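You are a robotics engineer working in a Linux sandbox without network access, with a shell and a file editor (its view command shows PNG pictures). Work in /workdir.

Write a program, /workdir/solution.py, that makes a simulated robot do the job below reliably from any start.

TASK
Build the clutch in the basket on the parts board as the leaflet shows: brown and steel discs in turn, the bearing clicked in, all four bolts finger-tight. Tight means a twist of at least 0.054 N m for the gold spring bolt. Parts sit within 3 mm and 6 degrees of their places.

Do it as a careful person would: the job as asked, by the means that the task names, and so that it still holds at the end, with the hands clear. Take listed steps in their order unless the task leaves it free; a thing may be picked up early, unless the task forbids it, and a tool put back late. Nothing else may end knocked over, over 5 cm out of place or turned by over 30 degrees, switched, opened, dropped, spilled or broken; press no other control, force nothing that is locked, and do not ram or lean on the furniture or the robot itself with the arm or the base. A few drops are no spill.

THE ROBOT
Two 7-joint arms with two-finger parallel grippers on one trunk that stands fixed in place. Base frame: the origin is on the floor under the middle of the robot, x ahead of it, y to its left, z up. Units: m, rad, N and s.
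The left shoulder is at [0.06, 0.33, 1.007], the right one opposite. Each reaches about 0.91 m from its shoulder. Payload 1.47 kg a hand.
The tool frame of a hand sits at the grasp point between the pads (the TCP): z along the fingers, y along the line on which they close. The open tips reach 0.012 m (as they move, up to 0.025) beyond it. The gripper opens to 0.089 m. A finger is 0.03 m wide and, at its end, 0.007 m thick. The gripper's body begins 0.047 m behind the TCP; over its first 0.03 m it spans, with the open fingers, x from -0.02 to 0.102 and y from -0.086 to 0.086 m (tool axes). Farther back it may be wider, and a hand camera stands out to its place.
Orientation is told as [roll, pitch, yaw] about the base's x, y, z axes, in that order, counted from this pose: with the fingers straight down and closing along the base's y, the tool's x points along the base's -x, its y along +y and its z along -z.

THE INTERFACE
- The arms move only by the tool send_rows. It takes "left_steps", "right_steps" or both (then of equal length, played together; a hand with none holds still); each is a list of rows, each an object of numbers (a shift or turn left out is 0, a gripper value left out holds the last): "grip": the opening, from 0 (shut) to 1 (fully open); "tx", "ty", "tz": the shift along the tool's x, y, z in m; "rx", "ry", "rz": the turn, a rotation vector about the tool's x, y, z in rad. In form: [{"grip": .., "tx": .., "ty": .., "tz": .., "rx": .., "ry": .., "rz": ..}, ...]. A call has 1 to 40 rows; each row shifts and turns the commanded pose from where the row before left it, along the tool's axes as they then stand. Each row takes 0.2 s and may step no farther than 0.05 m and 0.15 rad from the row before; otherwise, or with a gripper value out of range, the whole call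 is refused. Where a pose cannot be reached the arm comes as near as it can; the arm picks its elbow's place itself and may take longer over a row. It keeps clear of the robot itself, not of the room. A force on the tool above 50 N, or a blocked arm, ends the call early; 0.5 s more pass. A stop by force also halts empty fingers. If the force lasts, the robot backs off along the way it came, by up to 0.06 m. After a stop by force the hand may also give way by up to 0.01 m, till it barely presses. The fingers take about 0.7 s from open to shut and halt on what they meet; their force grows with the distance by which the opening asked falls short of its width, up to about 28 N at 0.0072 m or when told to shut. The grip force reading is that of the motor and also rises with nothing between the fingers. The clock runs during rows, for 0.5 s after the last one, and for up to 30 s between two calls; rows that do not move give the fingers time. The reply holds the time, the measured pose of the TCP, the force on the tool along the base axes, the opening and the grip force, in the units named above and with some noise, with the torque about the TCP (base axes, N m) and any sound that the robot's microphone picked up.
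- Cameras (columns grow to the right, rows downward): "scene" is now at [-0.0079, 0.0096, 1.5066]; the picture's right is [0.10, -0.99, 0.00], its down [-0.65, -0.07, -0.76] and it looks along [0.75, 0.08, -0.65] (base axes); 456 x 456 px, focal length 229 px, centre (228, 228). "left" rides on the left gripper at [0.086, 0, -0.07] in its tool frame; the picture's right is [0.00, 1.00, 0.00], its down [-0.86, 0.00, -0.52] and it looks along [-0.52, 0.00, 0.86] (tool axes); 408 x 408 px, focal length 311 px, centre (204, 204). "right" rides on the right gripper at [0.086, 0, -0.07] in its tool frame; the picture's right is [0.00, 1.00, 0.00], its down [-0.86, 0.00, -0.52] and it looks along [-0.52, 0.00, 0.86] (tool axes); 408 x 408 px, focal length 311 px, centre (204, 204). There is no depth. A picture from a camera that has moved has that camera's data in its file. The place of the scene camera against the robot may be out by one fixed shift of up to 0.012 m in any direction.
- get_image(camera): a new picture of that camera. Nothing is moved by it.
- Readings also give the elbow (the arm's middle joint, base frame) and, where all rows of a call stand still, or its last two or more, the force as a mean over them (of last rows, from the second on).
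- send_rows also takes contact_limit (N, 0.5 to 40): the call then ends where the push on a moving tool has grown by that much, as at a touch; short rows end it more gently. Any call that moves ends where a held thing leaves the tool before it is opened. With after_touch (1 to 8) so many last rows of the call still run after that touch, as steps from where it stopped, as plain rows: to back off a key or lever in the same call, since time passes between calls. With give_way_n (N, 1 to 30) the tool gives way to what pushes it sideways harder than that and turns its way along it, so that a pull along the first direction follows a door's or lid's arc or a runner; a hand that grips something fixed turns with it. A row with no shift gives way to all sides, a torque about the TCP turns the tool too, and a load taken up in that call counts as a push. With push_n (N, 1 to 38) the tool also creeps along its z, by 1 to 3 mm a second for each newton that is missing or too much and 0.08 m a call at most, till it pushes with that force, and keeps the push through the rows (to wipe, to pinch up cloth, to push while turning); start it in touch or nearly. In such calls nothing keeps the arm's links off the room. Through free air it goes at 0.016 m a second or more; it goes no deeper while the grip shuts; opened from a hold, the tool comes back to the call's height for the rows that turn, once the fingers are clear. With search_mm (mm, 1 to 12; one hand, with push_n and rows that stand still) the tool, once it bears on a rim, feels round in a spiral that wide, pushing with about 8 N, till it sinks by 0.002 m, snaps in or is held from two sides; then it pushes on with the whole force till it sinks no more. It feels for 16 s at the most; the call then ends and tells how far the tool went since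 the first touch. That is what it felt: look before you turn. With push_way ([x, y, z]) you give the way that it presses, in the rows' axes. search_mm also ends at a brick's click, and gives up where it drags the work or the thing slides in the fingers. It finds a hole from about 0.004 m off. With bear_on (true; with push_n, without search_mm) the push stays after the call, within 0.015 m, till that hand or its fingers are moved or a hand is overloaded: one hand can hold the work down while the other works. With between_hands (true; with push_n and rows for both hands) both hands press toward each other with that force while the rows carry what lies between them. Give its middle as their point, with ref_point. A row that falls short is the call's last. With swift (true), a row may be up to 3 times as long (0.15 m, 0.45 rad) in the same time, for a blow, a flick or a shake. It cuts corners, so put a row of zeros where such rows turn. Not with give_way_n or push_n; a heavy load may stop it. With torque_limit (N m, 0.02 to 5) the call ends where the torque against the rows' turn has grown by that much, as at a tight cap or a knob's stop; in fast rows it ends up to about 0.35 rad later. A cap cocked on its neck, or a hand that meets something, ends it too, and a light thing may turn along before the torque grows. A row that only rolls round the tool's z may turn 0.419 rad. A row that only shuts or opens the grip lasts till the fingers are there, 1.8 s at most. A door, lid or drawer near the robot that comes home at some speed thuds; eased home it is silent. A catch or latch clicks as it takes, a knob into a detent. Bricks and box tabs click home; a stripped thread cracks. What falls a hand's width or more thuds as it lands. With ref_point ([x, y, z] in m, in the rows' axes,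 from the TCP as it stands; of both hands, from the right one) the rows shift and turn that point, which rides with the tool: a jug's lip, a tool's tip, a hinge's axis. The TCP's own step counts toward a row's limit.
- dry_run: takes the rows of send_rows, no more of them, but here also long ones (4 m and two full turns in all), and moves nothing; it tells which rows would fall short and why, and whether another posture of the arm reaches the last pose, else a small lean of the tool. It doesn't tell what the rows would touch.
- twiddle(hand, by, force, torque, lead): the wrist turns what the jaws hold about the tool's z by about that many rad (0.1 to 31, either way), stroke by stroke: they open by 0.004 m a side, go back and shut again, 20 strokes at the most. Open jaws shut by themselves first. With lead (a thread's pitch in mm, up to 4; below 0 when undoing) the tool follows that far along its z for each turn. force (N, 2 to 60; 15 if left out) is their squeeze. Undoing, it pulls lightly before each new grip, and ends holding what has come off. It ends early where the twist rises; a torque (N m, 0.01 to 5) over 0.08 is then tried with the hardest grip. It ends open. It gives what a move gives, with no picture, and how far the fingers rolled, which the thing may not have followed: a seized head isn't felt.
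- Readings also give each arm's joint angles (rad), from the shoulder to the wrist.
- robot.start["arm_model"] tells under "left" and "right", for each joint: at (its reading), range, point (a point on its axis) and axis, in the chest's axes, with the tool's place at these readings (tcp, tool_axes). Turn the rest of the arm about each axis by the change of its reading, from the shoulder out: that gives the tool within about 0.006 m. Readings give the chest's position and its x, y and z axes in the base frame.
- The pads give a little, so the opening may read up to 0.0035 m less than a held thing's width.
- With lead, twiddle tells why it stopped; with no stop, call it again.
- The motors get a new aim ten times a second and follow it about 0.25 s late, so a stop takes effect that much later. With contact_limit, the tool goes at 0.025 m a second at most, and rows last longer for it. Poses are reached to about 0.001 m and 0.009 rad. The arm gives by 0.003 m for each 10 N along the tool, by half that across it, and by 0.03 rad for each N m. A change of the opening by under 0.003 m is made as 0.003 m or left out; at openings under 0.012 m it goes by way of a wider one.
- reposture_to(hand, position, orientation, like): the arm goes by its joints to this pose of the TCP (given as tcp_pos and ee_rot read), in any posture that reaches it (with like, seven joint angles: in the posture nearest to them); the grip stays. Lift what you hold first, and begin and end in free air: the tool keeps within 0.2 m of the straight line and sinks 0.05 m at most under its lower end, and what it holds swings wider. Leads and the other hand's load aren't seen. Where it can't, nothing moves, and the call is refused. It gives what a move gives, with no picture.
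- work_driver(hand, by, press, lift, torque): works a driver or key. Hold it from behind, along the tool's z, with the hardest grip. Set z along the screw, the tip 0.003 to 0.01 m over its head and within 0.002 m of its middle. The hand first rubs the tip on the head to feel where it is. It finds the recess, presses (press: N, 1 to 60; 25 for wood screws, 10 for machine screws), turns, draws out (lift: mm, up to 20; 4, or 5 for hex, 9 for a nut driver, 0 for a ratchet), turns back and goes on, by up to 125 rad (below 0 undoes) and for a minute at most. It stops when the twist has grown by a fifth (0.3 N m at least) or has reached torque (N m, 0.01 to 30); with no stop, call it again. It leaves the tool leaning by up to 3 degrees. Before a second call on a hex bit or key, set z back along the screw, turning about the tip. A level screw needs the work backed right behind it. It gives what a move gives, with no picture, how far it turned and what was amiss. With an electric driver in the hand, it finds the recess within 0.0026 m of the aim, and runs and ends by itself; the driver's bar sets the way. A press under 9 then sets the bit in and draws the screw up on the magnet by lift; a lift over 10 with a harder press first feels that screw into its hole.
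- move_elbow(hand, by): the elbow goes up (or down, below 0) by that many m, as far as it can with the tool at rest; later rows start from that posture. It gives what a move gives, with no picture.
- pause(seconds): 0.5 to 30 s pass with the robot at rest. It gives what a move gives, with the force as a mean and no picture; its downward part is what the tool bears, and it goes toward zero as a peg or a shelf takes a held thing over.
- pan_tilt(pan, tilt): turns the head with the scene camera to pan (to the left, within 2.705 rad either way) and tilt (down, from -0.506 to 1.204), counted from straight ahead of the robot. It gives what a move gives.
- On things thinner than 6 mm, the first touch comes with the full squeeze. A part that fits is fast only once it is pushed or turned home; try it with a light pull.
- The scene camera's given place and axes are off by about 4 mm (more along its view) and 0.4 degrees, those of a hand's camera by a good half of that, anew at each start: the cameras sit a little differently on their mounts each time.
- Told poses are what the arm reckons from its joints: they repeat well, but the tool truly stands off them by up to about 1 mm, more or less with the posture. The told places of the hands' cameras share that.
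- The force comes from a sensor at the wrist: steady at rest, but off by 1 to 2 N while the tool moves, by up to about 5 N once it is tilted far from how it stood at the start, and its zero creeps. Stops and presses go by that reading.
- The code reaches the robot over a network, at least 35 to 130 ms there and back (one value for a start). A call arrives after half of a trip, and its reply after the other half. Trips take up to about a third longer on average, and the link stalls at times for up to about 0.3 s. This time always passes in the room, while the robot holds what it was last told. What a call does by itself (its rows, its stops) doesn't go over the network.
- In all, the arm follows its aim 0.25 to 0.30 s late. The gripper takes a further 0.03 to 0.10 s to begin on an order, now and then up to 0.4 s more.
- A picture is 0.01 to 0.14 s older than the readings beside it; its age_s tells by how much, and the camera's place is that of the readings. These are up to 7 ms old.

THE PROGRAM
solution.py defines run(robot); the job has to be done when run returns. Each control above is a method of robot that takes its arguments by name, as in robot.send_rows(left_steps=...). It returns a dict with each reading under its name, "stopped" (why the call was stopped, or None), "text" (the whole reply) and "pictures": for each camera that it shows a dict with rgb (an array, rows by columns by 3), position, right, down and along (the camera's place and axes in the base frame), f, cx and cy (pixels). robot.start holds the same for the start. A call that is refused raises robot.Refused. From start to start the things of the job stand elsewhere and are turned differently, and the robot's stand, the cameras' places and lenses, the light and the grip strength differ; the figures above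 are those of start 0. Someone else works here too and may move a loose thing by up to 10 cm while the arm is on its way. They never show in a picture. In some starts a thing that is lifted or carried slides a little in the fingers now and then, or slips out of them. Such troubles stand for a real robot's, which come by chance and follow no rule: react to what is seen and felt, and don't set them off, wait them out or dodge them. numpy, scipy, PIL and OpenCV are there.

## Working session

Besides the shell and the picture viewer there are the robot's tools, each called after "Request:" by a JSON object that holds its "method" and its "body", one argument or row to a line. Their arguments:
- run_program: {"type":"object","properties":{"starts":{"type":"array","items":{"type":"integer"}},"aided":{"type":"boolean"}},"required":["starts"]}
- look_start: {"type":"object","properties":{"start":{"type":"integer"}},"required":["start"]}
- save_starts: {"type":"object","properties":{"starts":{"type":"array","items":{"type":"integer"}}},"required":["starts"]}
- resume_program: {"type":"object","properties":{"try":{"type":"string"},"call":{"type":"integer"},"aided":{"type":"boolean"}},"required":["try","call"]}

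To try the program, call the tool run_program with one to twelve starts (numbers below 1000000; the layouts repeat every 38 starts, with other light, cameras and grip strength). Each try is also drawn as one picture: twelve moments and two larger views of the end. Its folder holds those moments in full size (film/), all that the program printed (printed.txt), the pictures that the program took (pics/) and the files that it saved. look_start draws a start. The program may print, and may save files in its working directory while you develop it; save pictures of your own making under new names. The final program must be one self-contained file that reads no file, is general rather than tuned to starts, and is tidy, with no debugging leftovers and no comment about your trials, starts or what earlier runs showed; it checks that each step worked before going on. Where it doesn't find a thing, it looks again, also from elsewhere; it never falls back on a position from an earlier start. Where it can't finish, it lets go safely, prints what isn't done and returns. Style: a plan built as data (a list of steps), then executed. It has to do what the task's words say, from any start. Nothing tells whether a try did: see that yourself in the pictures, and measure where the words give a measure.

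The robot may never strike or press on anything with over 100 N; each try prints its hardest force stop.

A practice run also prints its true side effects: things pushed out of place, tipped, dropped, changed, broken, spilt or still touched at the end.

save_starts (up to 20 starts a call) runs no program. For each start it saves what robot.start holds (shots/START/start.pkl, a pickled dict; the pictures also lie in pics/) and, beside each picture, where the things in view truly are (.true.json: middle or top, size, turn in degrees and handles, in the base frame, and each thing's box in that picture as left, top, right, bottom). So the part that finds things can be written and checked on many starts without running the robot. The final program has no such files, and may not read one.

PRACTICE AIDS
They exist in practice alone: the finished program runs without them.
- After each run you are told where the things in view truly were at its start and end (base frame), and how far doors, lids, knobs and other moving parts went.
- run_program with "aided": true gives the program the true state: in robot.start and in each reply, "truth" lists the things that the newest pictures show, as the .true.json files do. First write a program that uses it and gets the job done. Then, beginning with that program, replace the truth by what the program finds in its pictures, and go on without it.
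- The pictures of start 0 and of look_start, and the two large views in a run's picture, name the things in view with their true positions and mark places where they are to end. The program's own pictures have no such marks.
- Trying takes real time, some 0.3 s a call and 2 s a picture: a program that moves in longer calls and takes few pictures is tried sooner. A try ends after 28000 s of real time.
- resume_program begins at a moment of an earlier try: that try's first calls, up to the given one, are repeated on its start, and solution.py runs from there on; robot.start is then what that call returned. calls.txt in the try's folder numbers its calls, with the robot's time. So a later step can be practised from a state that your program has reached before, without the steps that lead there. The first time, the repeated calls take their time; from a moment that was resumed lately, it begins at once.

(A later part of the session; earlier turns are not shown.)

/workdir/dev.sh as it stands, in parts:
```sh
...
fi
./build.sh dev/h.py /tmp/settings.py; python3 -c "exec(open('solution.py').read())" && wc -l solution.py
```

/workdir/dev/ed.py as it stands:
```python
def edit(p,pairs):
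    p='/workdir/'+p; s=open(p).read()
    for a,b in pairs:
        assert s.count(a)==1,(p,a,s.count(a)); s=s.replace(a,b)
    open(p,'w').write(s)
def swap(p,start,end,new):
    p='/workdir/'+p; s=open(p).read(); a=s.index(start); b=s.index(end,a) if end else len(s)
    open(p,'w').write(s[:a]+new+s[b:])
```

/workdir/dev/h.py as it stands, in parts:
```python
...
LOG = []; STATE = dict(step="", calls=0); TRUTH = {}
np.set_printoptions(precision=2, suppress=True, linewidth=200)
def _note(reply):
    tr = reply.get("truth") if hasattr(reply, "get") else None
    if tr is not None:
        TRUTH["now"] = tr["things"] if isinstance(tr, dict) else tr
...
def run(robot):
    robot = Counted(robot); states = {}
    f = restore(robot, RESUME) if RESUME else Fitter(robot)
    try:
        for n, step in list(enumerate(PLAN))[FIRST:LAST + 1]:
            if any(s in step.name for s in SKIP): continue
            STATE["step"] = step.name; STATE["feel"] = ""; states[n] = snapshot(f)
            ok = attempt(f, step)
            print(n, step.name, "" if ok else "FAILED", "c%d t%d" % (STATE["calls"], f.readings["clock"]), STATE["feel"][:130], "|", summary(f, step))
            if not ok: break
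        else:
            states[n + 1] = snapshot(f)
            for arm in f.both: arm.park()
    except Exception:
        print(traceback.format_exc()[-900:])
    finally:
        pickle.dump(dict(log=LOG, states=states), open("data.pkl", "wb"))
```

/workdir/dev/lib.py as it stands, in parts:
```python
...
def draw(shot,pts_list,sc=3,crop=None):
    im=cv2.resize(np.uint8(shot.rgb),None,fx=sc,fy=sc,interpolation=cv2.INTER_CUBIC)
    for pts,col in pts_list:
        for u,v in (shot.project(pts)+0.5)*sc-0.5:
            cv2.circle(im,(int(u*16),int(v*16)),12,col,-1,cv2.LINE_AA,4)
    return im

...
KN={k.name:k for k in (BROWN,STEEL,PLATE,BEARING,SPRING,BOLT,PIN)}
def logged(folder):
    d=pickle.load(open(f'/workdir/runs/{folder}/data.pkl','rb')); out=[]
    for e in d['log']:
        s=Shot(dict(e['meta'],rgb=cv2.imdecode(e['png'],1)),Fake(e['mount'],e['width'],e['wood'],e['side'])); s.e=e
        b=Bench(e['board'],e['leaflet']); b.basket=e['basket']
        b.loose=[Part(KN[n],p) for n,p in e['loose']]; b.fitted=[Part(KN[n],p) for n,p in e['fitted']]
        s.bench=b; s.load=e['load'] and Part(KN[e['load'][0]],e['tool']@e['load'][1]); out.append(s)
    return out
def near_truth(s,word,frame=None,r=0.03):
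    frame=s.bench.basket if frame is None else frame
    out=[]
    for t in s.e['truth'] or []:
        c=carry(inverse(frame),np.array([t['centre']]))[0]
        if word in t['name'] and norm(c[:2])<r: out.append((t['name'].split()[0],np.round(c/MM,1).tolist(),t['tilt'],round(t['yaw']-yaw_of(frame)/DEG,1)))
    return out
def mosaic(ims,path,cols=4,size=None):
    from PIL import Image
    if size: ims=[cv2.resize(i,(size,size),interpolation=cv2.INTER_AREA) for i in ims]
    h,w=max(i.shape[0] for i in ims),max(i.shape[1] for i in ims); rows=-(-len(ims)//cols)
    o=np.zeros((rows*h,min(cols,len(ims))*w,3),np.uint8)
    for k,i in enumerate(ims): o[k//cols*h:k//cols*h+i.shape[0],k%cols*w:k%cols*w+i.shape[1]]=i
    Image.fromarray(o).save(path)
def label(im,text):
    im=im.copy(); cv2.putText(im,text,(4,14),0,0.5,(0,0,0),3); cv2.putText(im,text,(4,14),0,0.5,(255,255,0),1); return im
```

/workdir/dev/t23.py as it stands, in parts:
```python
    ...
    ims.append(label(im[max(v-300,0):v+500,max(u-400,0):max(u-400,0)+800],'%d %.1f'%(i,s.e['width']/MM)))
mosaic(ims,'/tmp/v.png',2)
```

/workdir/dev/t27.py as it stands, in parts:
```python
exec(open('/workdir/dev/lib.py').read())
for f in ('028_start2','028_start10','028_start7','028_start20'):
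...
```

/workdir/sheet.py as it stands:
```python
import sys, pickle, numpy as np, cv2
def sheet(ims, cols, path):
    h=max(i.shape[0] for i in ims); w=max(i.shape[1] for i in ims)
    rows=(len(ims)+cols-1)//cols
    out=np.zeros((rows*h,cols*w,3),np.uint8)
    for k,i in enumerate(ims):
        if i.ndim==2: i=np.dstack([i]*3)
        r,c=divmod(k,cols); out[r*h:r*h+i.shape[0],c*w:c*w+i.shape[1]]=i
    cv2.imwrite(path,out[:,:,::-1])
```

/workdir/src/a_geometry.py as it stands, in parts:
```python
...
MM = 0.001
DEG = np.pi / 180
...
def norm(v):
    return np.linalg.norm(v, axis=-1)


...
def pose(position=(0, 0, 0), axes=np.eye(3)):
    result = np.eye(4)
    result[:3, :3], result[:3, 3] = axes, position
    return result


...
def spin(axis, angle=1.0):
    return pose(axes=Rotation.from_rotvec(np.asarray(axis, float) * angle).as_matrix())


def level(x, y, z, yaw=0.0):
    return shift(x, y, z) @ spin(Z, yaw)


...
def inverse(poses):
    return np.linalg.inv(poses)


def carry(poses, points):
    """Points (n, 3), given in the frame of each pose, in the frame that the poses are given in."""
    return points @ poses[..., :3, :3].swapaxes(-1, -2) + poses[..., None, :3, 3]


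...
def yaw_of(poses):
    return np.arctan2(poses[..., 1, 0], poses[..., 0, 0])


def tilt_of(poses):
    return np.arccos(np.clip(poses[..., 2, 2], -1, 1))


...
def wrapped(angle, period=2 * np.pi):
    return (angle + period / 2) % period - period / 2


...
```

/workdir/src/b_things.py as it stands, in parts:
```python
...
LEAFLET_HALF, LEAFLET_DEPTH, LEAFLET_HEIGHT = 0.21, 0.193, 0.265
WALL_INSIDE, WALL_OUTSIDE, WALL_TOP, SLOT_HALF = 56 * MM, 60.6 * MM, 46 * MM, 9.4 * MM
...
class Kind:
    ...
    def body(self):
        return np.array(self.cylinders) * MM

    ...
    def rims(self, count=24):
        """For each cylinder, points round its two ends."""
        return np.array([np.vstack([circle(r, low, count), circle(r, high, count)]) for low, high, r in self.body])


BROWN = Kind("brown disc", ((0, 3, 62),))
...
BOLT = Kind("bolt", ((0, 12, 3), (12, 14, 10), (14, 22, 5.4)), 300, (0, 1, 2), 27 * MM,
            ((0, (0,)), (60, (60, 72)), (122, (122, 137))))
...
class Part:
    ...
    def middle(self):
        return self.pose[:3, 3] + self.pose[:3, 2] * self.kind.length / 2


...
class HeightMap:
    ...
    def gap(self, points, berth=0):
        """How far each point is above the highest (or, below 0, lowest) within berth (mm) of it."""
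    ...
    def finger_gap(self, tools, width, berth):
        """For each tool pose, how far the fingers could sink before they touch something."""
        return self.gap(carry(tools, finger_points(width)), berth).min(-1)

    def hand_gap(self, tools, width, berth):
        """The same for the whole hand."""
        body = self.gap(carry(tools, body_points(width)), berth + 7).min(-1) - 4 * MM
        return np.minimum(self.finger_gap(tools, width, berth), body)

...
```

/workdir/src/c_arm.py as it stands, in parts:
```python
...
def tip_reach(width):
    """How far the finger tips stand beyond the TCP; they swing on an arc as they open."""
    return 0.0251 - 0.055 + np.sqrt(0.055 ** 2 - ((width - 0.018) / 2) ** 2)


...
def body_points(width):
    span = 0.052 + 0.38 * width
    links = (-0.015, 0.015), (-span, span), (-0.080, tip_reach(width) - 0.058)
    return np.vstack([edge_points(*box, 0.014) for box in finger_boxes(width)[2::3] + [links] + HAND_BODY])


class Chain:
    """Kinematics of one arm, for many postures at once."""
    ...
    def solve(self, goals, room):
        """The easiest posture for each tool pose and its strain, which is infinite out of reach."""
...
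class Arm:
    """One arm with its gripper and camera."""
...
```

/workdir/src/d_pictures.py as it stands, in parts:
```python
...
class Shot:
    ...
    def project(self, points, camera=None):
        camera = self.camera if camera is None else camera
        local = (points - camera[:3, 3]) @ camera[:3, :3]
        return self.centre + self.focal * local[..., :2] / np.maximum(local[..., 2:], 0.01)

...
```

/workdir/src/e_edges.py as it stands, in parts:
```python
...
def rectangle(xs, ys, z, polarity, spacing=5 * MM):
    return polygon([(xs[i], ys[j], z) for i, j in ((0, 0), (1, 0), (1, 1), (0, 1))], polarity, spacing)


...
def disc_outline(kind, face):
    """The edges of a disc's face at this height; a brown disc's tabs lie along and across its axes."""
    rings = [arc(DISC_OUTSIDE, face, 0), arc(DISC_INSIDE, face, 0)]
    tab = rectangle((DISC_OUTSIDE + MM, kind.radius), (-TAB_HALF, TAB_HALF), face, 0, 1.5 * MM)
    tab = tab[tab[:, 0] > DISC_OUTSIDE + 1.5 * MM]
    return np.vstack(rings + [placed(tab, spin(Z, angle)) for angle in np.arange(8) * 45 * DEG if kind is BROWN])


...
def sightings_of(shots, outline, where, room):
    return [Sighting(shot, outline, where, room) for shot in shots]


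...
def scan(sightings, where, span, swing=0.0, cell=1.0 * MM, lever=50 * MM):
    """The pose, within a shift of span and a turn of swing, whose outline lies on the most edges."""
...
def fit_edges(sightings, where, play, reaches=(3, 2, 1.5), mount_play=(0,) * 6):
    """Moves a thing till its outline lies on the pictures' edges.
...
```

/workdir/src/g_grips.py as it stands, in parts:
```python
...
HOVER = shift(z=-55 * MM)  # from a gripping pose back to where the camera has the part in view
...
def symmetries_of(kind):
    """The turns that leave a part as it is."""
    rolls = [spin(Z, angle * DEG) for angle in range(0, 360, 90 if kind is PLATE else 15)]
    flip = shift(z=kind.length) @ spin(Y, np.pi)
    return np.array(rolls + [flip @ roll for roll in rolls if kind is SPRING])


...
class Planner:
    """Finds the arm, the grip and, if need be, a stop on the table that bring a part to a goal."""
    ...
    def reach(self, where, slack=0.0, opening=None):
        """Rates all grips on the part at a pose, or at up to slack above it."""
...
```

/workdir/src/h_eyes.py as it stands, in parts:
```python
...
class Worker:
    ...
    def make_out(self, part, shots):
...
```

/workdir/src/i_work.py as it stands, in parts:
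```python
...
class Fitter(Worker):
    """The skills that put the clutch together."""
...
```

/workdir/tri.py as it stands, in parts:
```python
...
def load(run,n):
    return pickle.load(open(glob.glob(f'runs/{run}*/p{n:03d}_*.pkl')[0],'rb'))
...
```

```bash
cd /workdir && python3 - <<'EOF'
exec(open('/workdir/dev/ed.py').read())
edit('dev/h.py',[
("def _note(reply):","""_print = print; LINES = []
def print(*a):
    LINES.append(" ".join(map(str, a)))
def _note(reply):"""),
('''        pickle.dump(dict(log=LOG, states=states), open("data.pkl", "wb"))''','''        pickle.dump(dict(log=LOG, states=states), open("data.pkl", "wb"))
        open("log.txt", "w").write("\\n".join(LINES) + "\\n"); _print(LINES[-1][-150:])'''),
])
EOF
cat > dev/v.py <<'EOF'
# v.py folder step-substring | indices... : lists the logged shots of a step, or draws the chosen ones
exec(open('/workdir/dev/lib.py').read())
S=logged(sys.argv[1])
if not sys.argv[2].isdigit():
    print(' '.join(f"{i}:{s.e['tag'].replace('<','<')[:12]}.{s.e['side'][0]}@{s.e['call']}" for i,s in enumerate(S) if sys.argv[2] in s.e['step']))
else:
    idx=[int(a) for a in sys.argv[2:]]
    mosaic([label(draw(S[i],[],1 if len(idx)>2 else 2),f"{i} {S[i].e['tag']}") for i in idx],'/tmp/v.png',3 if len(idx)>4 else 2)
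EOF
python3 dev/v.py 031_start1147 "bolt 1"; python3 dev/v.py 031_start1140 "bearing"; python3 dev/v.py 031_start1150 "bolt 4"; python3 dev/v.py 031_start1172 "brown disc 4"; python3 dev/v.py 031_start1174 "plate"; python3 dev/v.py 031_start1176 "bolt 2"
```

```text
77:look<inspect.r@663 78:look<inspect.r@667 79:take<fit_par.l@677 80:look<take.l@682 81:take<take.l@687 82:look<inspect.l@702 83:look<inspect.l@708 84:look<inspect.l@714 85:look<inspect.l@718
46:look<inspect.r@386 47:look<inspect.r@391 48:take<fit_par.r@396 49:look<inspect.r@411 50:look<inspect.r@416 51:look<inspect.r@420 52:look<survey.r@424 53:look<survey.r@428 54:look<survey.r@433 55:look<survey.r@437 56:look<survey.r@441 57:look<survey.l@448 58:look<inspect.r@454 59:look<inspect.r@459 60:take<fit_par.r@466 61:look<inspect.r@482 62:look<inspect.r@487
100:look<survey.l@820 101:look<survey.l@824 102:look<survey.l@828 103:look<survey.l@832 104:look<survey.l@836 105:look<survey.l@840 106:look<inspect.l@848 107:look<inspect.l@852 108:look<inspect.l@858 109:look<inspect.l@862 110:look<inspect.l@872 111:look<inspect.l@880
37:take_disc<fi.l@301 38:lay_disc<fit.l@316 39:hover_over<l.l@326 40:fit_brown<at.l@341
41:look<inspect.l@355 42:look<inspect.l@359 43:take<fit_par.r@366 44:look<take.r@371 45:take<take.r@376 46:insert<fit_p.r@389 47:look<inspect.r@477 48:look<inspect.r@481 49:take<fit_par.r@487 50:insert<fit_p.r@498 51:insert<fit_p.r@510
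88:look<inspect.l@734 89:look<inspect.l@738 90:take<fit_par.l@743 91:insert<fit_p.l@754 92:insert<fit_p.l@765 93:hover_over<t.l@770 94:hover_over<t.l@788 95:hover_over<t.l@808
```

```bash
cd /workdir && cat > /tmp/a.py <<'EOF'
exec(open('/workdir/dev/lib.py').read())
ims=[]
def crop(s,p,half=60,sc=3,extra=[]):
    im=draw(s,extra,sc); u,v=(s.project(p)*sc).astype(int); im=np.pad(im,((half*sc,)*2,(half*sc,)*2,(0,0)))
    return im[max(v,0):max(v,0)+2*half*sc,max(u,0):max(u,0)+2*half*sc]
for f,idx,name,word in ('031_start1147',(79,80,81,82),'bolt','bolt'),('031_start1140',(46,47,48,60),'bearing','bearing'):
    S=logged(f)
    for i in idx:
        s=S[i]; part=[p for p in s.bench.loose if p.kind.name==name][0]
        t=min([t for t in s.e['truth'] if word in t['name']],key=lambda t:norm(t['centre']-part.middle))
        print(f,i,part.middle,round(tilt_of(part.pose)/DEG),t['centre'],t['tilt'],carry(inverse(s.bench.board),np.array([t['centre']]))[0], 'lag',s.e['lag']/MM)
        ims.append(label(crop(s,np.array(t['centre']),50,3,[(carry(part.pose,part.kind.rims().reshape(-1,3)),(0,255,0))]),str(i)))
mosaic(ims,'/tmp/v.png',4)
EOF
python3 /tmp/a.py; sed -n '686,697p' runs/031_start1147/calls.txt | cut -c1-200;  sed -n '396,405p' runs/031_start1140/calls.txt | cut -c1-200
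```

```text
031_start1147 79 [ 0.6114 -0.0163  0.7636] 0 [0.611, -0.016, 0.763] 0 [-0.1137 -0.106   0.0094] lag [ 0.3362 -0.2459 -0.0213]
031_start1147 80 [ 0.6114 -0.0163  0.7636] 0 [0.611, -0.016, 0.763] 0 [-0.1137 -0.106   0.0094] lag [0.211  0.1063 0.011 ]
031_start1147 81 [ 0.6114 -0.0163  0.7636] 0 [0.611, -0.016, 0.763] 0 [-0.1137 -0.106   0.0094] lag [-0.2638  0.0541  0.2787]
031_start1147 82 [ 0.6114 -0.0163  0.7636] 0 [0.613, -0.023, 0.759] 56 [-0.1116 -0.113   0.0054] lag [-0.995   0.3045 -0.2108]
031_start1140 46 [ 0.8307 -0.1758  0.7431] 0 [0.829, -0.176, 0.744] 0 [ 0.1545 -0.3161 -0.01  ] lag [ 0.2307  0.6869 -0.5764]
031_start1140 47 [ 0.8307 -0.1758  0.7431] 0 [0.829, -0.176, 0.744] 0 [ 0.1545 -0.3161 -0.01  ] lag [-0.7246  0.2953 -0.0225]
031_start1140 48 [ 0.8278 -0.1756  0.7442] 0 [0.829, -0.176, 0.744] 0 [ 0.1545 -0.3161 -0.01  ] lag [ 0.8359 -0.0881 -0.3258]
031_start1140 60 [ 0.8379 -0.1902  0.7445] 0 [0.839, -0.19, 0.744] 0 [ 0.1645 -0.3301 -0.01  ] lag [-0.5791 -0.6226 -0.4006]
686 1088.9 s get_image
687 1090.0 s pause
688 1091.3 s send_rows
689 1092.5 s send_rows
690 1093.6 s pause
691 1094.4 s send_rows
692 1095.8 s send_rows
693 1097.0 s send_rows
694 1098.1 s send_rows
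695 1099.4 s send_rows
696 1100.4 s send_rows
697 1102.4 s send_rows
396 627.6 s pause
397 628.9 s send_rows
398 630.0 s send_rows
399 631.1 s pause
400 632.0 s send_rows
401 633.4 s send_rows
402 635.1 s send_rows
403 636.2 s send_rows
404 637.4 s send_rows
405 638.5 s pause
```

View /tmp/v.png

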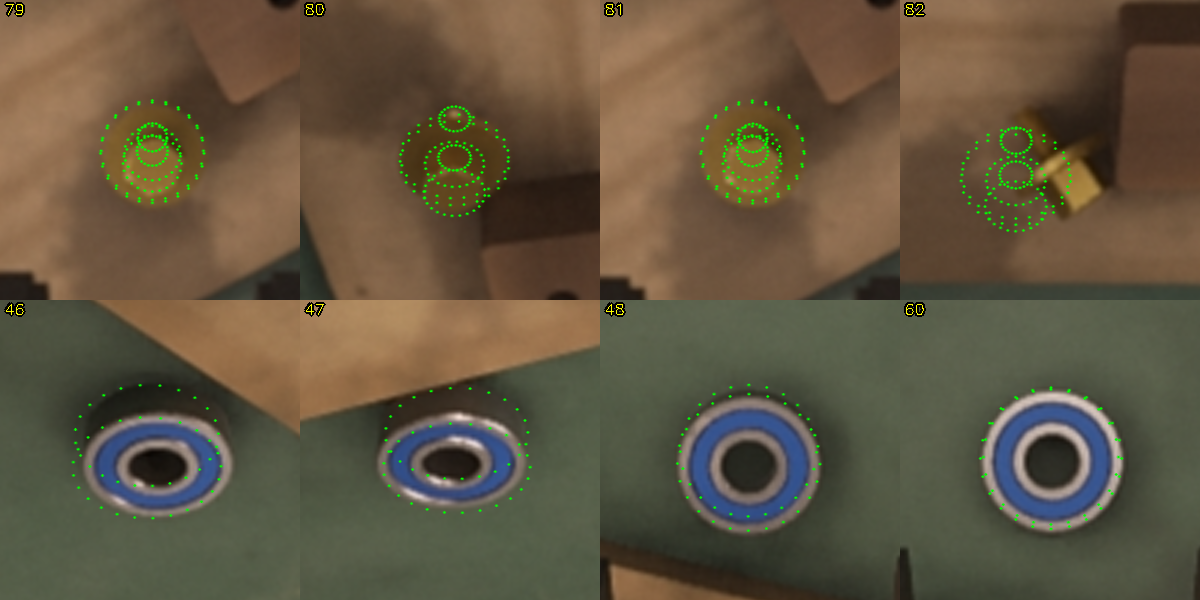

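```bash
cd /workdir && cat > /tmp/a.py <<'EOF'
exec(open('/workdir/dev/lib.py').read())
from collections import Counter
def describe(kind,load,width):
    # contact line in pad coordinates (x, depth behind the tip)
    h=min(kind.handles,key=lambda h:abs(2*kind.body[h,2]-width)); lo,hi,r=kind.body[h]
    e=carry(load,np.array([[0,0,lo],[0,0,hi]])); 
    return "%s h%d (x%+.0f d%+.0f)-(x%+.0f d%+.0f)"%(kind.name[:7],h,e[0,0]/MM,(tip_reach(2*r)-e[0,2])/MM,e[1,0]/MM,(tip_reach(2*r)-e[1,2])/MM)
C=Counter()
for f in sorted(glob.glob('runs/031_*')):
    d=pickle.load(open(f+'/data.pkl','rb'))
    for e in d['log']:
        if e['load'] and 'disc' not in e['load'][0]:
            l=e['load'][1]; l=l if l[0,3]>=0 else spin(Z,np.pi)@l
            C[describe(KN[e['load'][0]],l,e['width'])]+=1
for k,v in sorted(C.items()): print(v,k)
class A(Arm):
    def __init__(s,side,st,bench):
        s.side=side; s.bench=bench; s.chain=Chain(st['arm_model'][side],pose(st['chest position'],np.array(st['chest axes']).T))
for f,i,name in ('031_start1147',79,'bolt'),('031_start1140',48,'bearing'),('031_start1140',60,'bearing'):
    s=logged(f)[i]; part=[p for p in s.bench.loose if p.kind.name==name][0]
    l=inverse(s.e['tool']@inverse(HOVER))@part.pose
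    print(f,describe(part.kind,l,0.011))
EOF
python3 /tmp/a.py
```

```text
8 bearing h0 (x+0 d-4)-(x+0 d+4)
3 bearing h0 (x+0 d-4)-(x-0 d+4)
2 bearing h0 (x+7 d-4)-(x+7 d+4)
1 bolt h1 (x+1 d+1)-(x-0 d+3)
1 bolt h1 (x+11 d+1)-(x+11 d+3)
21 bolt h2 (x+0 d-2)-(x+0 d+6)
2 bolt h2 (x+1 d-4)-(x-1 d+4)
1 bolt h2 (x+11 d-2)-(x+11 d+6)
2 bolt h2 (x+6 d-4)-(x+8 d+4)
1 bolt h2 (x+7 d-2)-(x+7 d+6)
6 bolt h2 (x-0 d-2)-(x-0 d+6)
4 lifter  h2 (x+0 d-5)-(x+0 d+5)
1 lifter  h2 (x+11 d-5)-(x+11 d+5)
1 lifter  h2 (x+13 d-2)-(x+8 d+6)
2 lifter  h2 (x-0 d-5)-(x-0 d+5)
6 pressur h2 (x+0 d-3)-(x+0 d+7)
3 pressur h2 (x+12 d-3)-(x+10 d+7)
1 pressur h2 (x+14 d-3)-(x+8 d+7)
3 pressur h2 (x-0 d-3)-(x-0 d+7)
1 spring h0 (x+11 d-16)-(x-3 d+8)
13 spring h0 (x+13 d-18)-(x+5 d+9)
5 spring h0 (x+17 d-18)-(x+9 d+9)
1 spring h0 (x+22 d-16)-(x+8 d+8)
20 spring h0 (x+7 d-19)-(x+7 d+9)
031_start1147 bolt h2 (x-2 d-4)-(x+1 d+4)
031_start1140 bearing h0 (x-9 d-3)-(x-7 d+4)
031_start1140 bearing h0 (x-12 d-4)-(x-8 d+3)
```

```bash
cd /workdir && cat > /tmp/a.py <<'EOF'
exec(open('/workdir/dev/lib.py').read())
rows={}
for f in sorted(glob.glob('runs/031_*')):
    d=pickle.load(open(f+'/data.pkl','rb'))
    for i,e in enumerate(d['log']):
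        if e['load']:
            k=KN[e['load'][0]]; p=Part(k,e['tool']@e['load'][1]); word=k.name.split()[-1 if 'disc' not in k.name else 0]
            ts=[t for t in e['truth'] if word in t['name']]
            if not ts: continue
            t=min(ts,key=lambda t:norm(t['centre']-p.middle)); err=(t['centre']-p.middle)@e['tool'][:3,:3]/MM
            tl=min(t['tilt'],180-t['tilt'])-min(tilt_of(p.pose)/DEG,180-tilt_of(p.pose)/DEG)
            if norm(err)>30: continue
            rows.setdefault(k.name,[]).append([*err,tl])
            if norm(err)>(2.4 if 'disc' in k.name else 1.9) or abs(tl)>3.5: print(f[-4:],i,e['step'],e['side'][0],err.round(1),round(tl))
for k,v in rows.items(): v=np.array(v); print(k,len(v),v.mean(0).round(1),v.std(0).round(1))
EOF
python3 /tmp/a.py; python3 dev/v.py 031_start1174 43 45 46 47
```

```text
1147 24 brown disc 2 l [ 0.6 -0.6 -2.5] 0
1147 60 spring 1 l [-1.5  0.3 -1.7] 1
1147 75 spring 4 r [ 1.4  0.  -1.5] 1
1150 17 brown disc 1 l [ 0.8 -1.1  2.2] 0
1150 36 steel disc 3 l [0.4 3.1 2.7] 4
1150 39 brown disc 4 l [-3.   0.7  1.2] 1
1152 24 brown disc 2 l [ 2.   0.  -2.1] 0
1152 31 brown disc 3 l [ 2.   0.4 -1.6] 0
1152 108 bolt 4 r [-0.3  0.2 -1. ] 4
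1153 24 brown disc 2 l [ 2.5 -0.5 -1.5] 0
1153 28 steel disc 2 l [-2.3  2.9  1.5] 4
1153 38 brown disc 4 l [ 1.9  0.6 -1.7] 0
1156 53 bearing r [-0.4 -0.  -0.5] 9
1156 76 spring 4 l [-1.1 -0.5 -1.6] 1
1157 105 bolt 1 l [ 0.3 -0.  -0.1] 4
1167 135 bolt 4 l [-0.2 -0.1  0.1] 4
1172 24 brown disc 2 l [ 4.7 -1.   3.5] 1
1174 21 steel disc 1 l [-2.3  4.3  1.7] 4
1174 46 pressure plate r [0.4 0.1 3. ] 0
1174 85 bolt 1 r [-0.1 -0.1 -0.1] 4
1176 17 brown disc 1 l [-1.7 -0.5  2.8] 0
1176 21 steel disc 1 l [-0.6  0.1  2.9] 1
1176 24 brown disc 2 l [-1.7 -1.2  2. ] 0
1176 28 steel disc 2 l [-0.5  1.6  3.2] 3
1176 35 steel disc 3 l [ 1.4 -0.8  1.8] 1
1176 38 brown disc 4 l [-1.3  1.3 -2.2] 0
1176 44 pressure plate l [ 1.1 -2.1  0.6] 0
1176 56 bearing l [-0.6 -2.1  0. ] 0
1176 62 spring 1 l [ 2.4 -0.2  1.2] 1
1176 67 spring 2 l [-2.6  0.7 -0.2] 1
1176 72 spring 3 l [ 0.8  1.8 -0.9] 0
1176 80 spring 4 l [-1.5 -1.6 -1.1] 0
1176 85 bolt 1 l [ 0.3 -2.4  1. ] 1
1176 91 bolt 2 l [-0.3 -1.4  1.4] 2
1176 106 bolt 4 l [-0.3 -2.3  0.5] 1
brown disc 48 [ 0.5 -0.1 -0.8  0.1] [1.2 0.6 1.4 0.3]
steel disc 35 [ 0.   0.6 -0.3  1.2] [0.8 1.1 1.4 1. ]
pressure plate 13 [ 0.3 -0.4  0.3  0.2] [0.7 0.7 0.9 0.5]
bearing 12 [ 0.  -0.3  0.   1. ] [0.6 0.7 0.5 2.4]
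spring 40 [-0.1  0.  -0.6  0.3] [0.8 0.5 0.8 0.5]
bolt 35 [ 0.  -0.1  0.3  1.4] [0.5 0.7 0.6 1. ]
lifter pin 8 [ 0.2 -0.1  0.3  0.4] [0.4 0.5 0.6 0.5]
```

View /tmp/v.png

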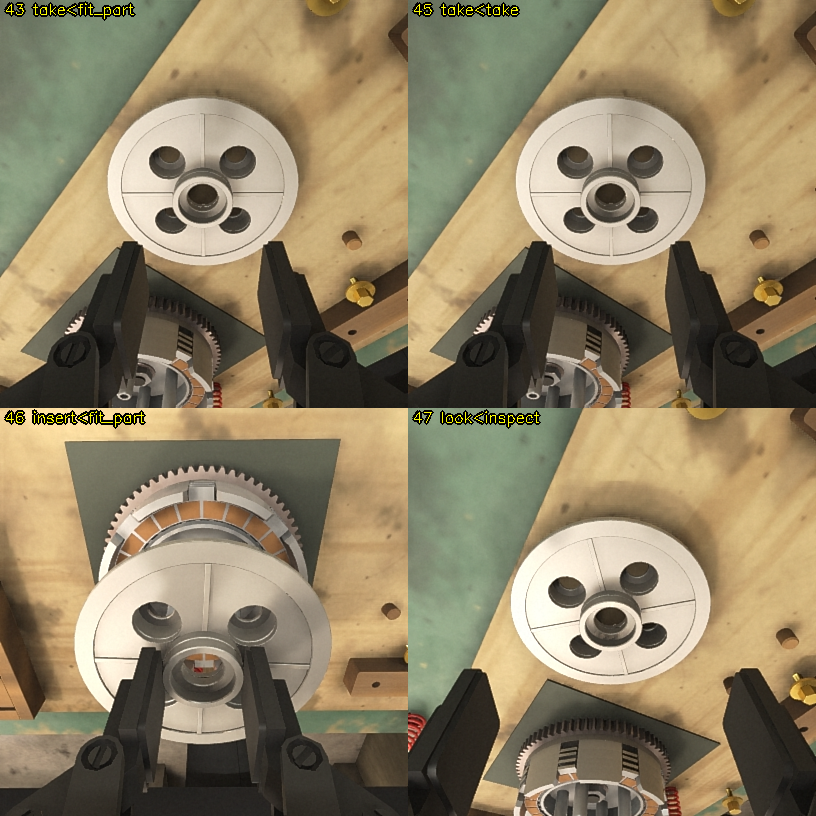

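```bash
cd /workdir && sed -n '766,821p' runs/031_start1176/calls.txt | awk '{printf "%s:%s:%s ",$1,$2,substr($4,1,4)}'; echo; cat > /tmp/a.py <<'EOF'
exec(open('/workdir/dev/lib.py').read())
S=logged('031_start1176')
for i,s in enumerate(S):
    if 'tighten' in s.e['step']: print(i,s.e['step'],s.e['side'],round(180-tilt_of(s.e['tool'])/DEG,1),s.e['tool'][:3,3],s.e['basket'][:3,3],s.e['lag']/MM)
ims=[label(draw(S[i],[],1),str(i)) for i in (93,94,95)]
S=logged('031_start1172')
ims+=[label(draw(S[i],[(carry(p.pose,disc_outline(BROWN,0.003)[:,:3]),(0,255,0)) for p in S[i].bench.loose[:1] if i==39],1),str(i)) for i in (38,39,40)]
for i in 38,39,40: print(near_truth(S[i],'brown')[-4:])
mosaic(ims,'/tmp/v.png',3)
EOF
python3 /tmp/a.py; sed -n '326,341p' runs/031_start1172/calls.txt | awk '{printf "%s:%s:%s ",$1,$2,substr($4,1,4)}'
```

```text
766:1310.8:send 767:1312.2:send 768:1313.3:paus 769:1313.3:get_ 770:1314.4:paus 771:1315.5:send 772:1316.5:paus 773:1317.4:send 774:1319.8:send 775:1320.6:send 776:1356.2:twid 777:1357.2:send 778:1358.1:send 779:1359.3:send 780:1360.1:send 781:1360.9:send 782:1361.8:send 783:1363.0:send 784:1363.8:send 785:1365.2:send 786:1366.3:paus 787:1366.4:get_ 788:1367.5:paus 789:1368.6:send 790:1369.6:paus 791:1370.5:send 792:1372.9:send 793:1373.7:send 794:1423.4:twid 795:1480.4:twid 796:1506.2:twid 797:1507.2:send 798:1508.0:send 799:1509.8:send 800:1510.6:send 801:1511.4:send 802:1512.3:send 803:1513.5:send 804:1514.3:send 805:1515.8:send 806:1516.9:paus 807:1517.0:get_ 808:1518.1:paus 809:1519.2:send 810:1520.2:paus 811:1521.0:send 812:1523.7:send 813:1524.6:send 814:1540.2:twid 815:1541.0:send 816:1541.8:send 817:1543.2:send 818:1544.1:send 819:1544.9:send 820:1545.8:send 821:1546.8:paus 
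87 tightening bolt 1 left 0.3 [0.6933 0.2073 0.8917] [0.6742 0.1884 0.7545] [-0.1868 -0.0216  0.1147]
93 tightening bolt 2 left 0.1 [0.6558 0.1703 0.891 ] [0.6744 0.1886 0.7541] [ 0.6071  0.6221 -0.2066]
94 tightening bolt 2 left 0.2 [0.6549 0.1689 0.892 ] [0.6742 0.1886 0.7542] [-0.0705 -0.6996  0.6744]
95 tightening bolt 2 left 0.2 [0.6548 0.1698 0.8918] [0.6739 0.1886 0.7544] [0.225  0.0585 0.2365]
101 tightening bolt 3 left 0.3 [0.693  0.1721 0.8905] [0.6744 0.1914 0.7542] [-0.4636 -0.1891 -0.8292]
102 tightening bolt 3 left 0.1 [0.6924 0.1689 0.8915] [0.6736 0.1883 0.7545] [-0.0355 -0.0427  0.0338]
108 tightening bolt 4 left 0.2 [0.6536 0.2079 0.892 ] [0.6726 0.1883 0.7545] [-0.1203  0.2605  0.4502]
109 tightening bolt 4 left 0.2 [0.6543 0.207  0.8916] [0.6733 0.1882 0.7543] [-0.2049 -0.6276  0.1792]
[('brown', [0.8, -1.3, 105.0], 22, np.float64(20.8)), ('brown', [-0.2, -0.3, 30.0], 0, np.float64(134.8)), ('brown', [-0.2, -0.3, 26.0], 0, np.float64(-180.2)), ('brown', [-0.2, -0.3, 21.0], 0, np.float64(134.8))]
[('brown', [-0.4, 5.5, 46.5], 0, np.float64(22.8)), ('brown', [-0.4, -1.5, 30.5], 0, np.float64(134.8)), ('brown', [-0.4, -1.5, 26.5], 0, np.float64(-180.2)), ('brown', [-0.4, -1.5, 21.5], 0, np.float64(134.8))]
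[('brown', [0.2, 10.5, 45.9], 0, np.float64(19.9)), ('brown', [0.2, -0.5, 29.9], 0, np.float64(134.9)), ('brown', [0.2, -0.5, 25.9], 0, np.float64(-180.1)), ('brown', [0.2, -0.5, 20.9], 0, np.float64(134.9))]
326:511.6:paus 327:513.4:send 328:514.6:send 329:515.6:send 330:518.0:send 331:519.0:send 332:519.9:send 333:521.9:send 334:523.1:send 335:524.2:send 336:525.2:send 337:526.4:send 338:527.6:send 339:528.6:paus 340:528.7:get_ 341:529.8:paus 
```

View /tmp/v.png

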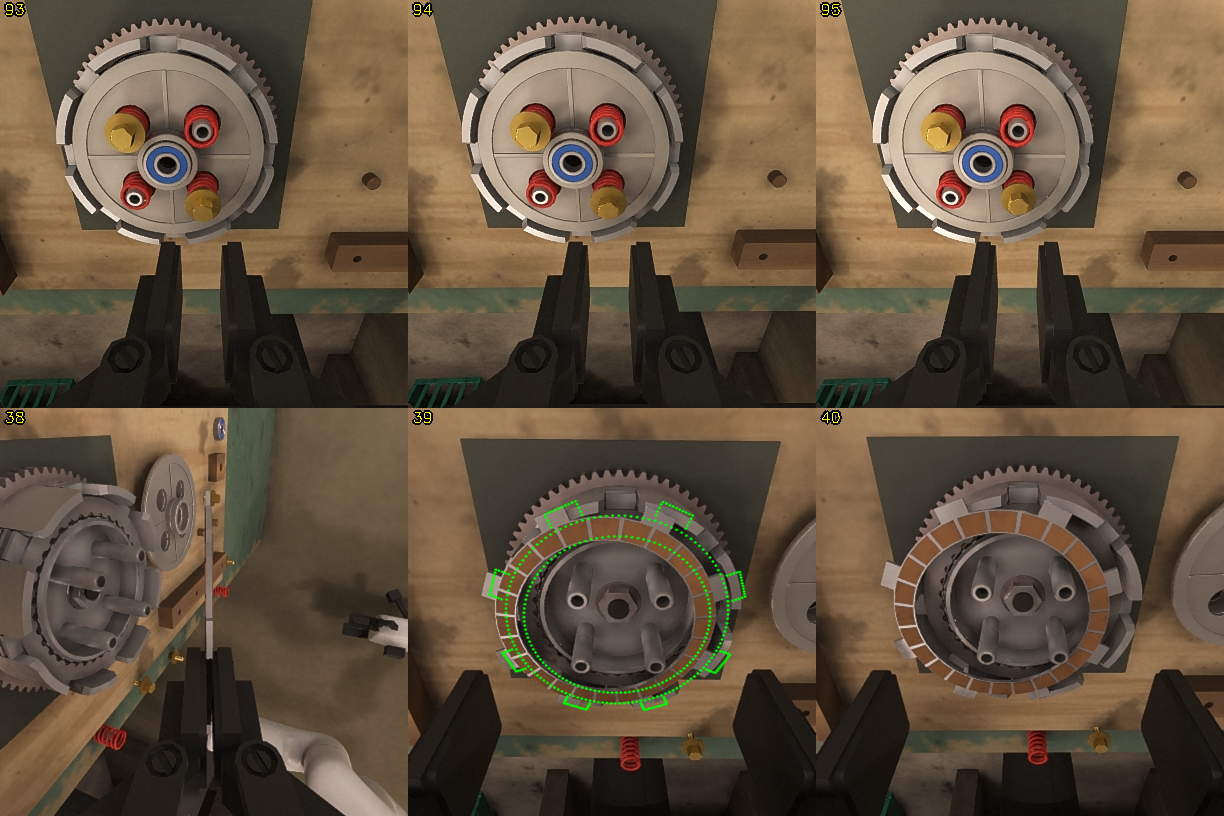

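```bash
cd /workdir && cat > /tmp/a.py <<'EOF'
exec(open('/workdir/dev/lib.py').read())
for f in sorted(glob.glob('runs/031_*')):
    S=logged(f[5:]); out=[]
    for i,shot in enumerate(S):
        if 'brown' in shot.e['step'] and 'look_into' in shot.e['tag']:
            B=shot.bench.basket
            where = B @ level(0, 0, WALL_TOP, 22.5 * DEG)
            sightings = sightings_of([shot], disc_outline(BROWN, BROWN.length), where, None)
            where = scan(sightings, where, 10 * MM, 10 * DEG)
            p, share, _ = fit_edges(sightings, where, (2, 2, 0.5, 0, 0, 3))
            t=max(near_truth(shot,'brown'),key=lambda t:t[1][2]); e=(inverse(B)@p)[:2,3]/MM-t[1][:2]
            out.append("(%.0f,%.0f|t%d e%.1f,%.1f y%.0f s%.2f)"%(*t[1][:2],t[2],*e,wrapped(yaw_of(inverse(B)@p)/DEG-t[3],45),share))
    print(f[-4:],*out)
EOF
python3 /tmp/a.py
```

```text
1140 (-4,-3|t0 e1.3,-0.6 y-0 s0.63) (-4,-4|t0 e1.4,-0.4 y0 s0.61) (-4,-3|t0 e0.7,-0.2 y-0 s0.52) (0,5|t0 e-1.1,-0.2 y0 s0.50)
1147 (-4,-3|t0 e0.4,-0.0 y-0 s0.47) (-4,-4|t0 e0.4,-0.6 y0 s0.49) (-4,-4|t0 e0.4,-0.5 y0 s0.51) (-4,-4|t0 e0.2,-0.1 y0 s0.50)
1150 (0,2|t0 e0.3,-0.7 y-0 s0.37) (-6,-5|t0 e1.4,-0.7 y0 s0.42) (0,6|t0 e-1.1,-0.7 y1 s0.32) (4,-5|t0 e-1.0,1.2 y-2 s0.31)
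1152 (-4,-5|t0 e0.7,-0.2 y1 s0.44) (-4,-5|t0 e0.4,0.5 y0 s0.48) (-0,6|t0 e-0.5,-0.6 y0 s0.55) (-0,6|t0 e-0.8,-0.4 y-0 s0.42)
1153 (-6,0|t0 e0.2,-0.0 y0 s0.50) (-4,-4|t0 e0.2,-0.5 y-0 s0.46) (5,4|t0 e-0.5,-0.3 y1 s0.55) (-1,5|t0 e0.1,-0.1 y-0 s0.45)
1156 (-3,-3|t0 e-0.7,-0.8 y-0 s0.48) (-4,-4|t0 e-0.0,-0.4 y1 s0.53) (0,6|t0 e-1.2,-1.2 y1 s0.42) (0,6|t0 e-1.2,-1.6 y-0 s0.42)
1157 (-4,-4|t0 e0.5,-0.0 y0 s0.40) (-4,-5|t0 e0.4,0.7 y0 s0.44) (0,6|t0 e-0.0,-1.1 y0 s0.48) (-0,6|t0 e-0.7,-0.6 y0 s0.47)
1164 (-4,-4|t0 e0.8,-0.3 y-0 s0.44) (-4,-4|t0 e0.5,0.3 y-0 s0.46) (0,6|t0 e-0.5,-0.0 y-0 s0.43) (0,6|t0 e-0.5,-0.7 y0 s0.51)
1167 (-4,-4|t0 e0.7,-0.9 y0 s0.44) (0,2|t0 e-1.2,-0.6 y-0 s0.49) (-5,-5|t0 e0.1,0.3 y1 s0.46) (0,6|t0 e-0.6,-0.4 y0 s0.42)
1172 (-4,-5|t0 e1.1,0.9 y-0 s0.48) (-1,6|t0 e1.0,-0.0 y-0 s0.51) (-4,-4|t0 e1.2,0.2 y-0 s0.49) (-0,6|t0 e-0.5,-0.3 y-0 s0.46)
1174 (-4,-4|t0 e0.3,-0.3 y0 s0.45) (-4,-4|t0 e-0.1,-0.4 y-0 s0.44) (-2,-4|t0 e0.2,0.7 y0 s0.34) (-0,5|t0 e-0.7,-0.8 y1 s0.46)
1176 (-3,-2|t0 e-1.8,-1.9 y-1 s0.59) (-3,-2|t0 e-1.3,-2.1 y-0 s0.49) (1,7|t0 e-1.3,-3.4 y-0 s0.54) (1,7|t0 e-1.3,-2.5 y-1 s0.51)
```

```bash
cd /workdir && cat >> dev/lib.py <<'EOF'
def offline(folder,shot):
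    d=pickle.load(open(f'/workdir/runs/{folder}/data.pkl','rb')); r=pickle.loads(list(d['states'].values())[-1])['readings']
    w=Fitter.__new__(Fitter); w.bench=shot.bench; w.arms=[]
    for side in 'left','right':
        a=Arm.__new__(Arm); a.side=side; a.bench=w.bench; a.chain=Chain(r['arm_model'][side],pose(r['chest position'],np.array(r['chest axes']).T)); w.arms.append(a)
    return w
EOF
python3 dev/v.py 031_start1153 bearing;python3 dev/v.py 031_start1156 bearing; cat > /tmp/a.py <<'EOF'
exec(open('/workdir/dev/lib.py').read())
ims=[]
for f,i,name,seat in ('031_start1147',82,'bolt',15),('031_start1150',106,'bolt',21),('031_start1140',61,'bearing',9),('031_start1153',None,'bearing',9),('031_start1156',None,'bearing',9):
    S=logged(f); 
    if i is None: i=[k for k,s in enumerate(S) if s.e['step']=='bearing'][0]
    s=S[i]; w=offline(f,s); part=[p for p in s.bench.loose if p.kind.name==name][0]
    part.pose=w.make_out(part,S[i:i+2])
    t=min([t for t in s.e['truth'] if name in t['name']],key=lambda t:norm(t['centre']-part.middle))
    print(f,part.middle,round(tilt_of(part.pose)/DEG),t['centre'],t['tilt'],carry(inverse(s.bench.board),part.middle[None])[0],carry(inverse(s.bench.leaflet),part.middle[None])[0])
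    t0=time.time(); P=Planner(w.arms,w.bench,part); pick=P.reach(part.pose); print('  pick',pick.costs.min(1),len(P.grips),time.time()-t0)
    im=draw(S[i+1],[(carry(part.pose,part.kind.rims().reshape(-1,3)),(0,255,0))],2); ims.append(im[204:612,204:612])
mosaic(ims,'/tmp/v.png',3)
EOF
python3 /tmp/a.py
```

```text
46:look<inspect.l@377 47:look<inspect.l@381 48:look<inspect.l@385 49:look<inspect.l@391 50:look<inspect.l@395 51:take<fit_par.l@400 52:insert<fit_p.l@413 53:insert<fit_p.l@424 54:hover_over<c.l@428
48:look<inspect.r@405 49:look<inspect.r@409 50:look<inspect.r@415 51:look<inspect.r@420 52:take<fit_par.r@426 53:insert<fit_p.r@438 54:insert<fit_p.r@449 55:hover_over<c.r@453
031_start1147 [ 0.6132 -0.0236  0.7601] 59 [0.613, -0.023, 0.759] 56 [-0.1115 -0.1136  0.0064] [-0.3396 -0.1052  0.0204]
  pick [inf inf] 292 0.17635416984558105
031_start1150 [0.7707 0.4479 0.7508] 180 [0.77, 0.447, 0.751] 180 [ 0.186  -0.2184 -0.0024] [ 0.0297 -0.2505  0.0116]
  pick [inf inf] 292 0.30042028427124023
031_start1140 [ 0.8377 -0.1952  0.7486] 37 [0.846, -0.2, 0.744] 0 [ 0.1632 -0.3353 -0.0054] [-0.0364 -0.3409  0.0086]
  pick [inf inf] 105 0.0955662727355957Traceback (most recent call last):
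  File "/tmp/a.py", line 8, in <module>
    t=min([t for t in s.e['truth'] if name in t['name']],key=lambda t:norm(t['centre']-part.middle))
  File "/tmp/a.py", line 8, in <lambda>
    t=min([t for t in s.e['truth'] if name in t['name']],key=lambda t:norm(t['centre']-part.middle))
                                                                                       ^^^^^^^^^^^
  File "/workdir/src/b_things.py", line 81, in middle
    return self.pose[:3, 3] + self.pose[:3, 2] * self.kind.length / 2
           ~~~~~~~~~^^^^^^^
TypeError: 'NoneType' object is not subscriptable
```

View /tmp/v.png

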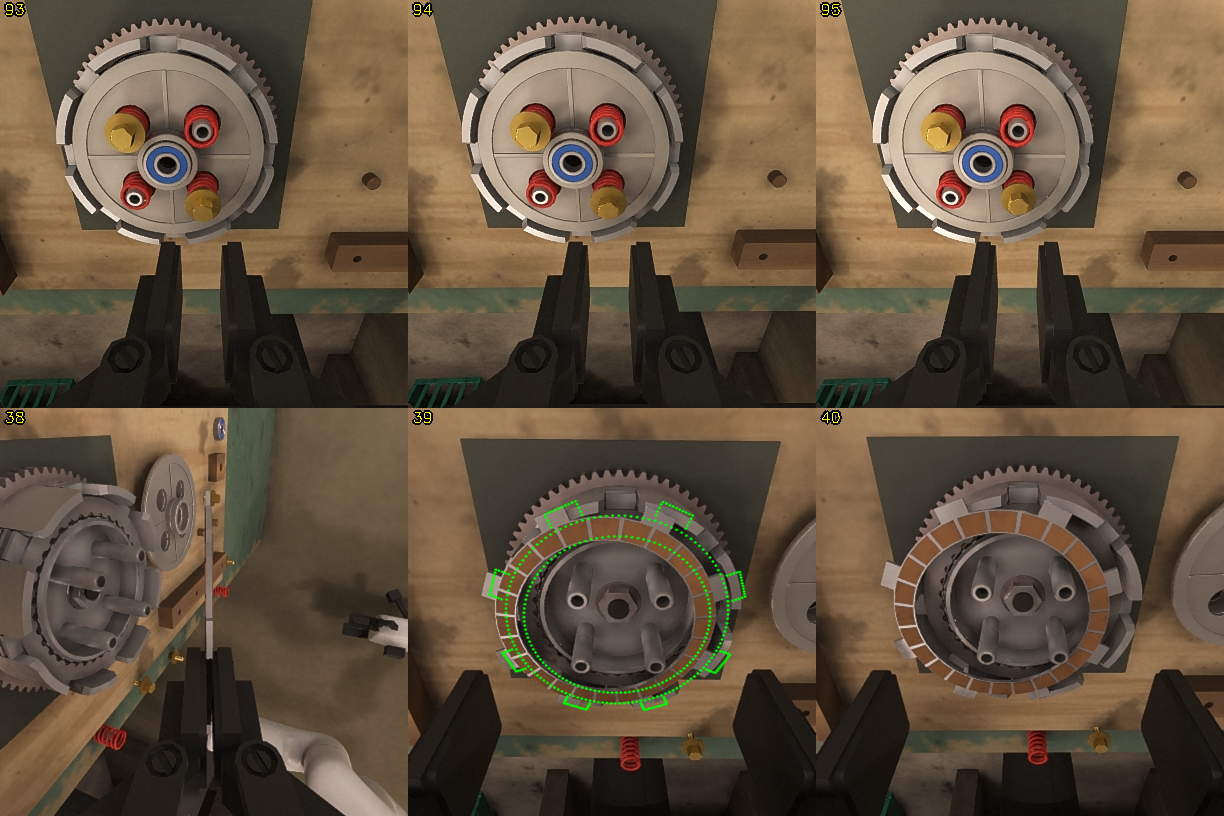

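```bash
cd /workdir && cat > /tmp/a.py <<'EOF'
exec(open('/workdir/dev/lib.py').read())
ims=[]
for f,i,name,seat in ('031_start1150',106,'bolt',21),('031_start1140',61,'bearing',9),('031_start1153',46,'bearing',9),('031_start1156',48,'bearing',9):
    S=logged(f); 
    s=S[i]; w=offline(f,s); part=[p for p in s.bench.loose if p.kind.name==name][0]
    t=min([t for t in s.e['truth'] if name in t['name']],key=lambda t:norm(t['centre']-part.middle)); print(f,'prior',part.middle,t['centre'],t['tilt'])
    for pair in ((0,1),) if i!=46 else ((0,1),(0,2),(1,2)):
        where=w.make_out(part,[S[i+k] for k in pair])
        if where is not None: break
    part.pose=where
    print('  ',pair,part.middle,round(tilt_of(part.pose)/DEG),carry(inverse(s.bench.board),part.middle[None])[0])
    P=Planner(w.arms,w.bench,part); pick=P.reach(part.pose); print('  pick',pick.costs.min(1))
    for k in pair:
        ims.append(draw(S[i+k],[(carry(part.pose,part.kind.rims().reshape(-1,3)),(0,255,0))],2)[258:558,258:558] if name!='bolt' else cv2.resize(draw(S[i+k],[(carry(s.bench.leaflet,rectangle((0,LEAFLET_DEPTH),(-.21,.21),0,0)[:,:3]),(255,0,0))],1),(300,300)))
    if name=='bolt':
        turned=part.pose@symmetries_of(BOLT)
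        for g in [g for g in P.grips if abs(g.lean)>2.2 and g.width<0.007][::6]:
            tools=turned@g.tool; fg=P.room.finger_gap(tools,BOLT.opening,0); bg=P.room.gap(carry(tools,body_points(BOLT.opening)),8).min(1); hg=P.room.hand_gap(tools@HOVER,BOLT.opening,3); st=w.arms[0].chain.solve(tools,P.room)[1]
            print(round(g.lean/DEG),(fg>0.0008).sum(),(bg>0.006).sum(),(hg>0.006).sum(),np.isfinite(st).sum(),((bg>0.006)&(hg>0.006)&np.isfinite(st)).sum())
mosaic(ims,'/tmp/v.png',4)
EOF
python3 /tmp/a.py
```

```text
031_start1150 prior [0.7707 0.4477 0.7483] [0.77, 0.447, 0.751] 180
   (0, 1) [0.7707 0.4479 0.7508] 180 [ 0.186  -0.2184 -0.0024]
  pick [inf inf]
-165 0 0 0 0 0
-165 3 0 0 0 0
-150 0 0 0 6 0
150 0 1 7 6 0
165 5 0 5 1 0
031_start1140 prior [ 0.8379 -0.1902  0.7445] [0.846, -0.2, 0.744] 0
   (0, 1) [ 0.8377 -0.1952  0.7486] 37 [ 0.1632 -0.3353 -0.0054]
  pick [inf inf]
031_start1153 prior [ 0.4174 -0.2114  0.7423] [0.419, -0.204, 0.752] 47
   (1, 2) [ 0.417  -0.2059  0.7453] 83 [-0.1577 -0.3458 -0.0085]
  pick [inf inf]
031_start1156 prior [ 0.6528 -0.3187  0.7426] [0.647, -0.315, 0.752] 48
   (0, 1) [ 0.652  -0.3159  0.7471] 86 [ 0.0784 -0.3559 -0.0065]
  pick [inf inf]
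```

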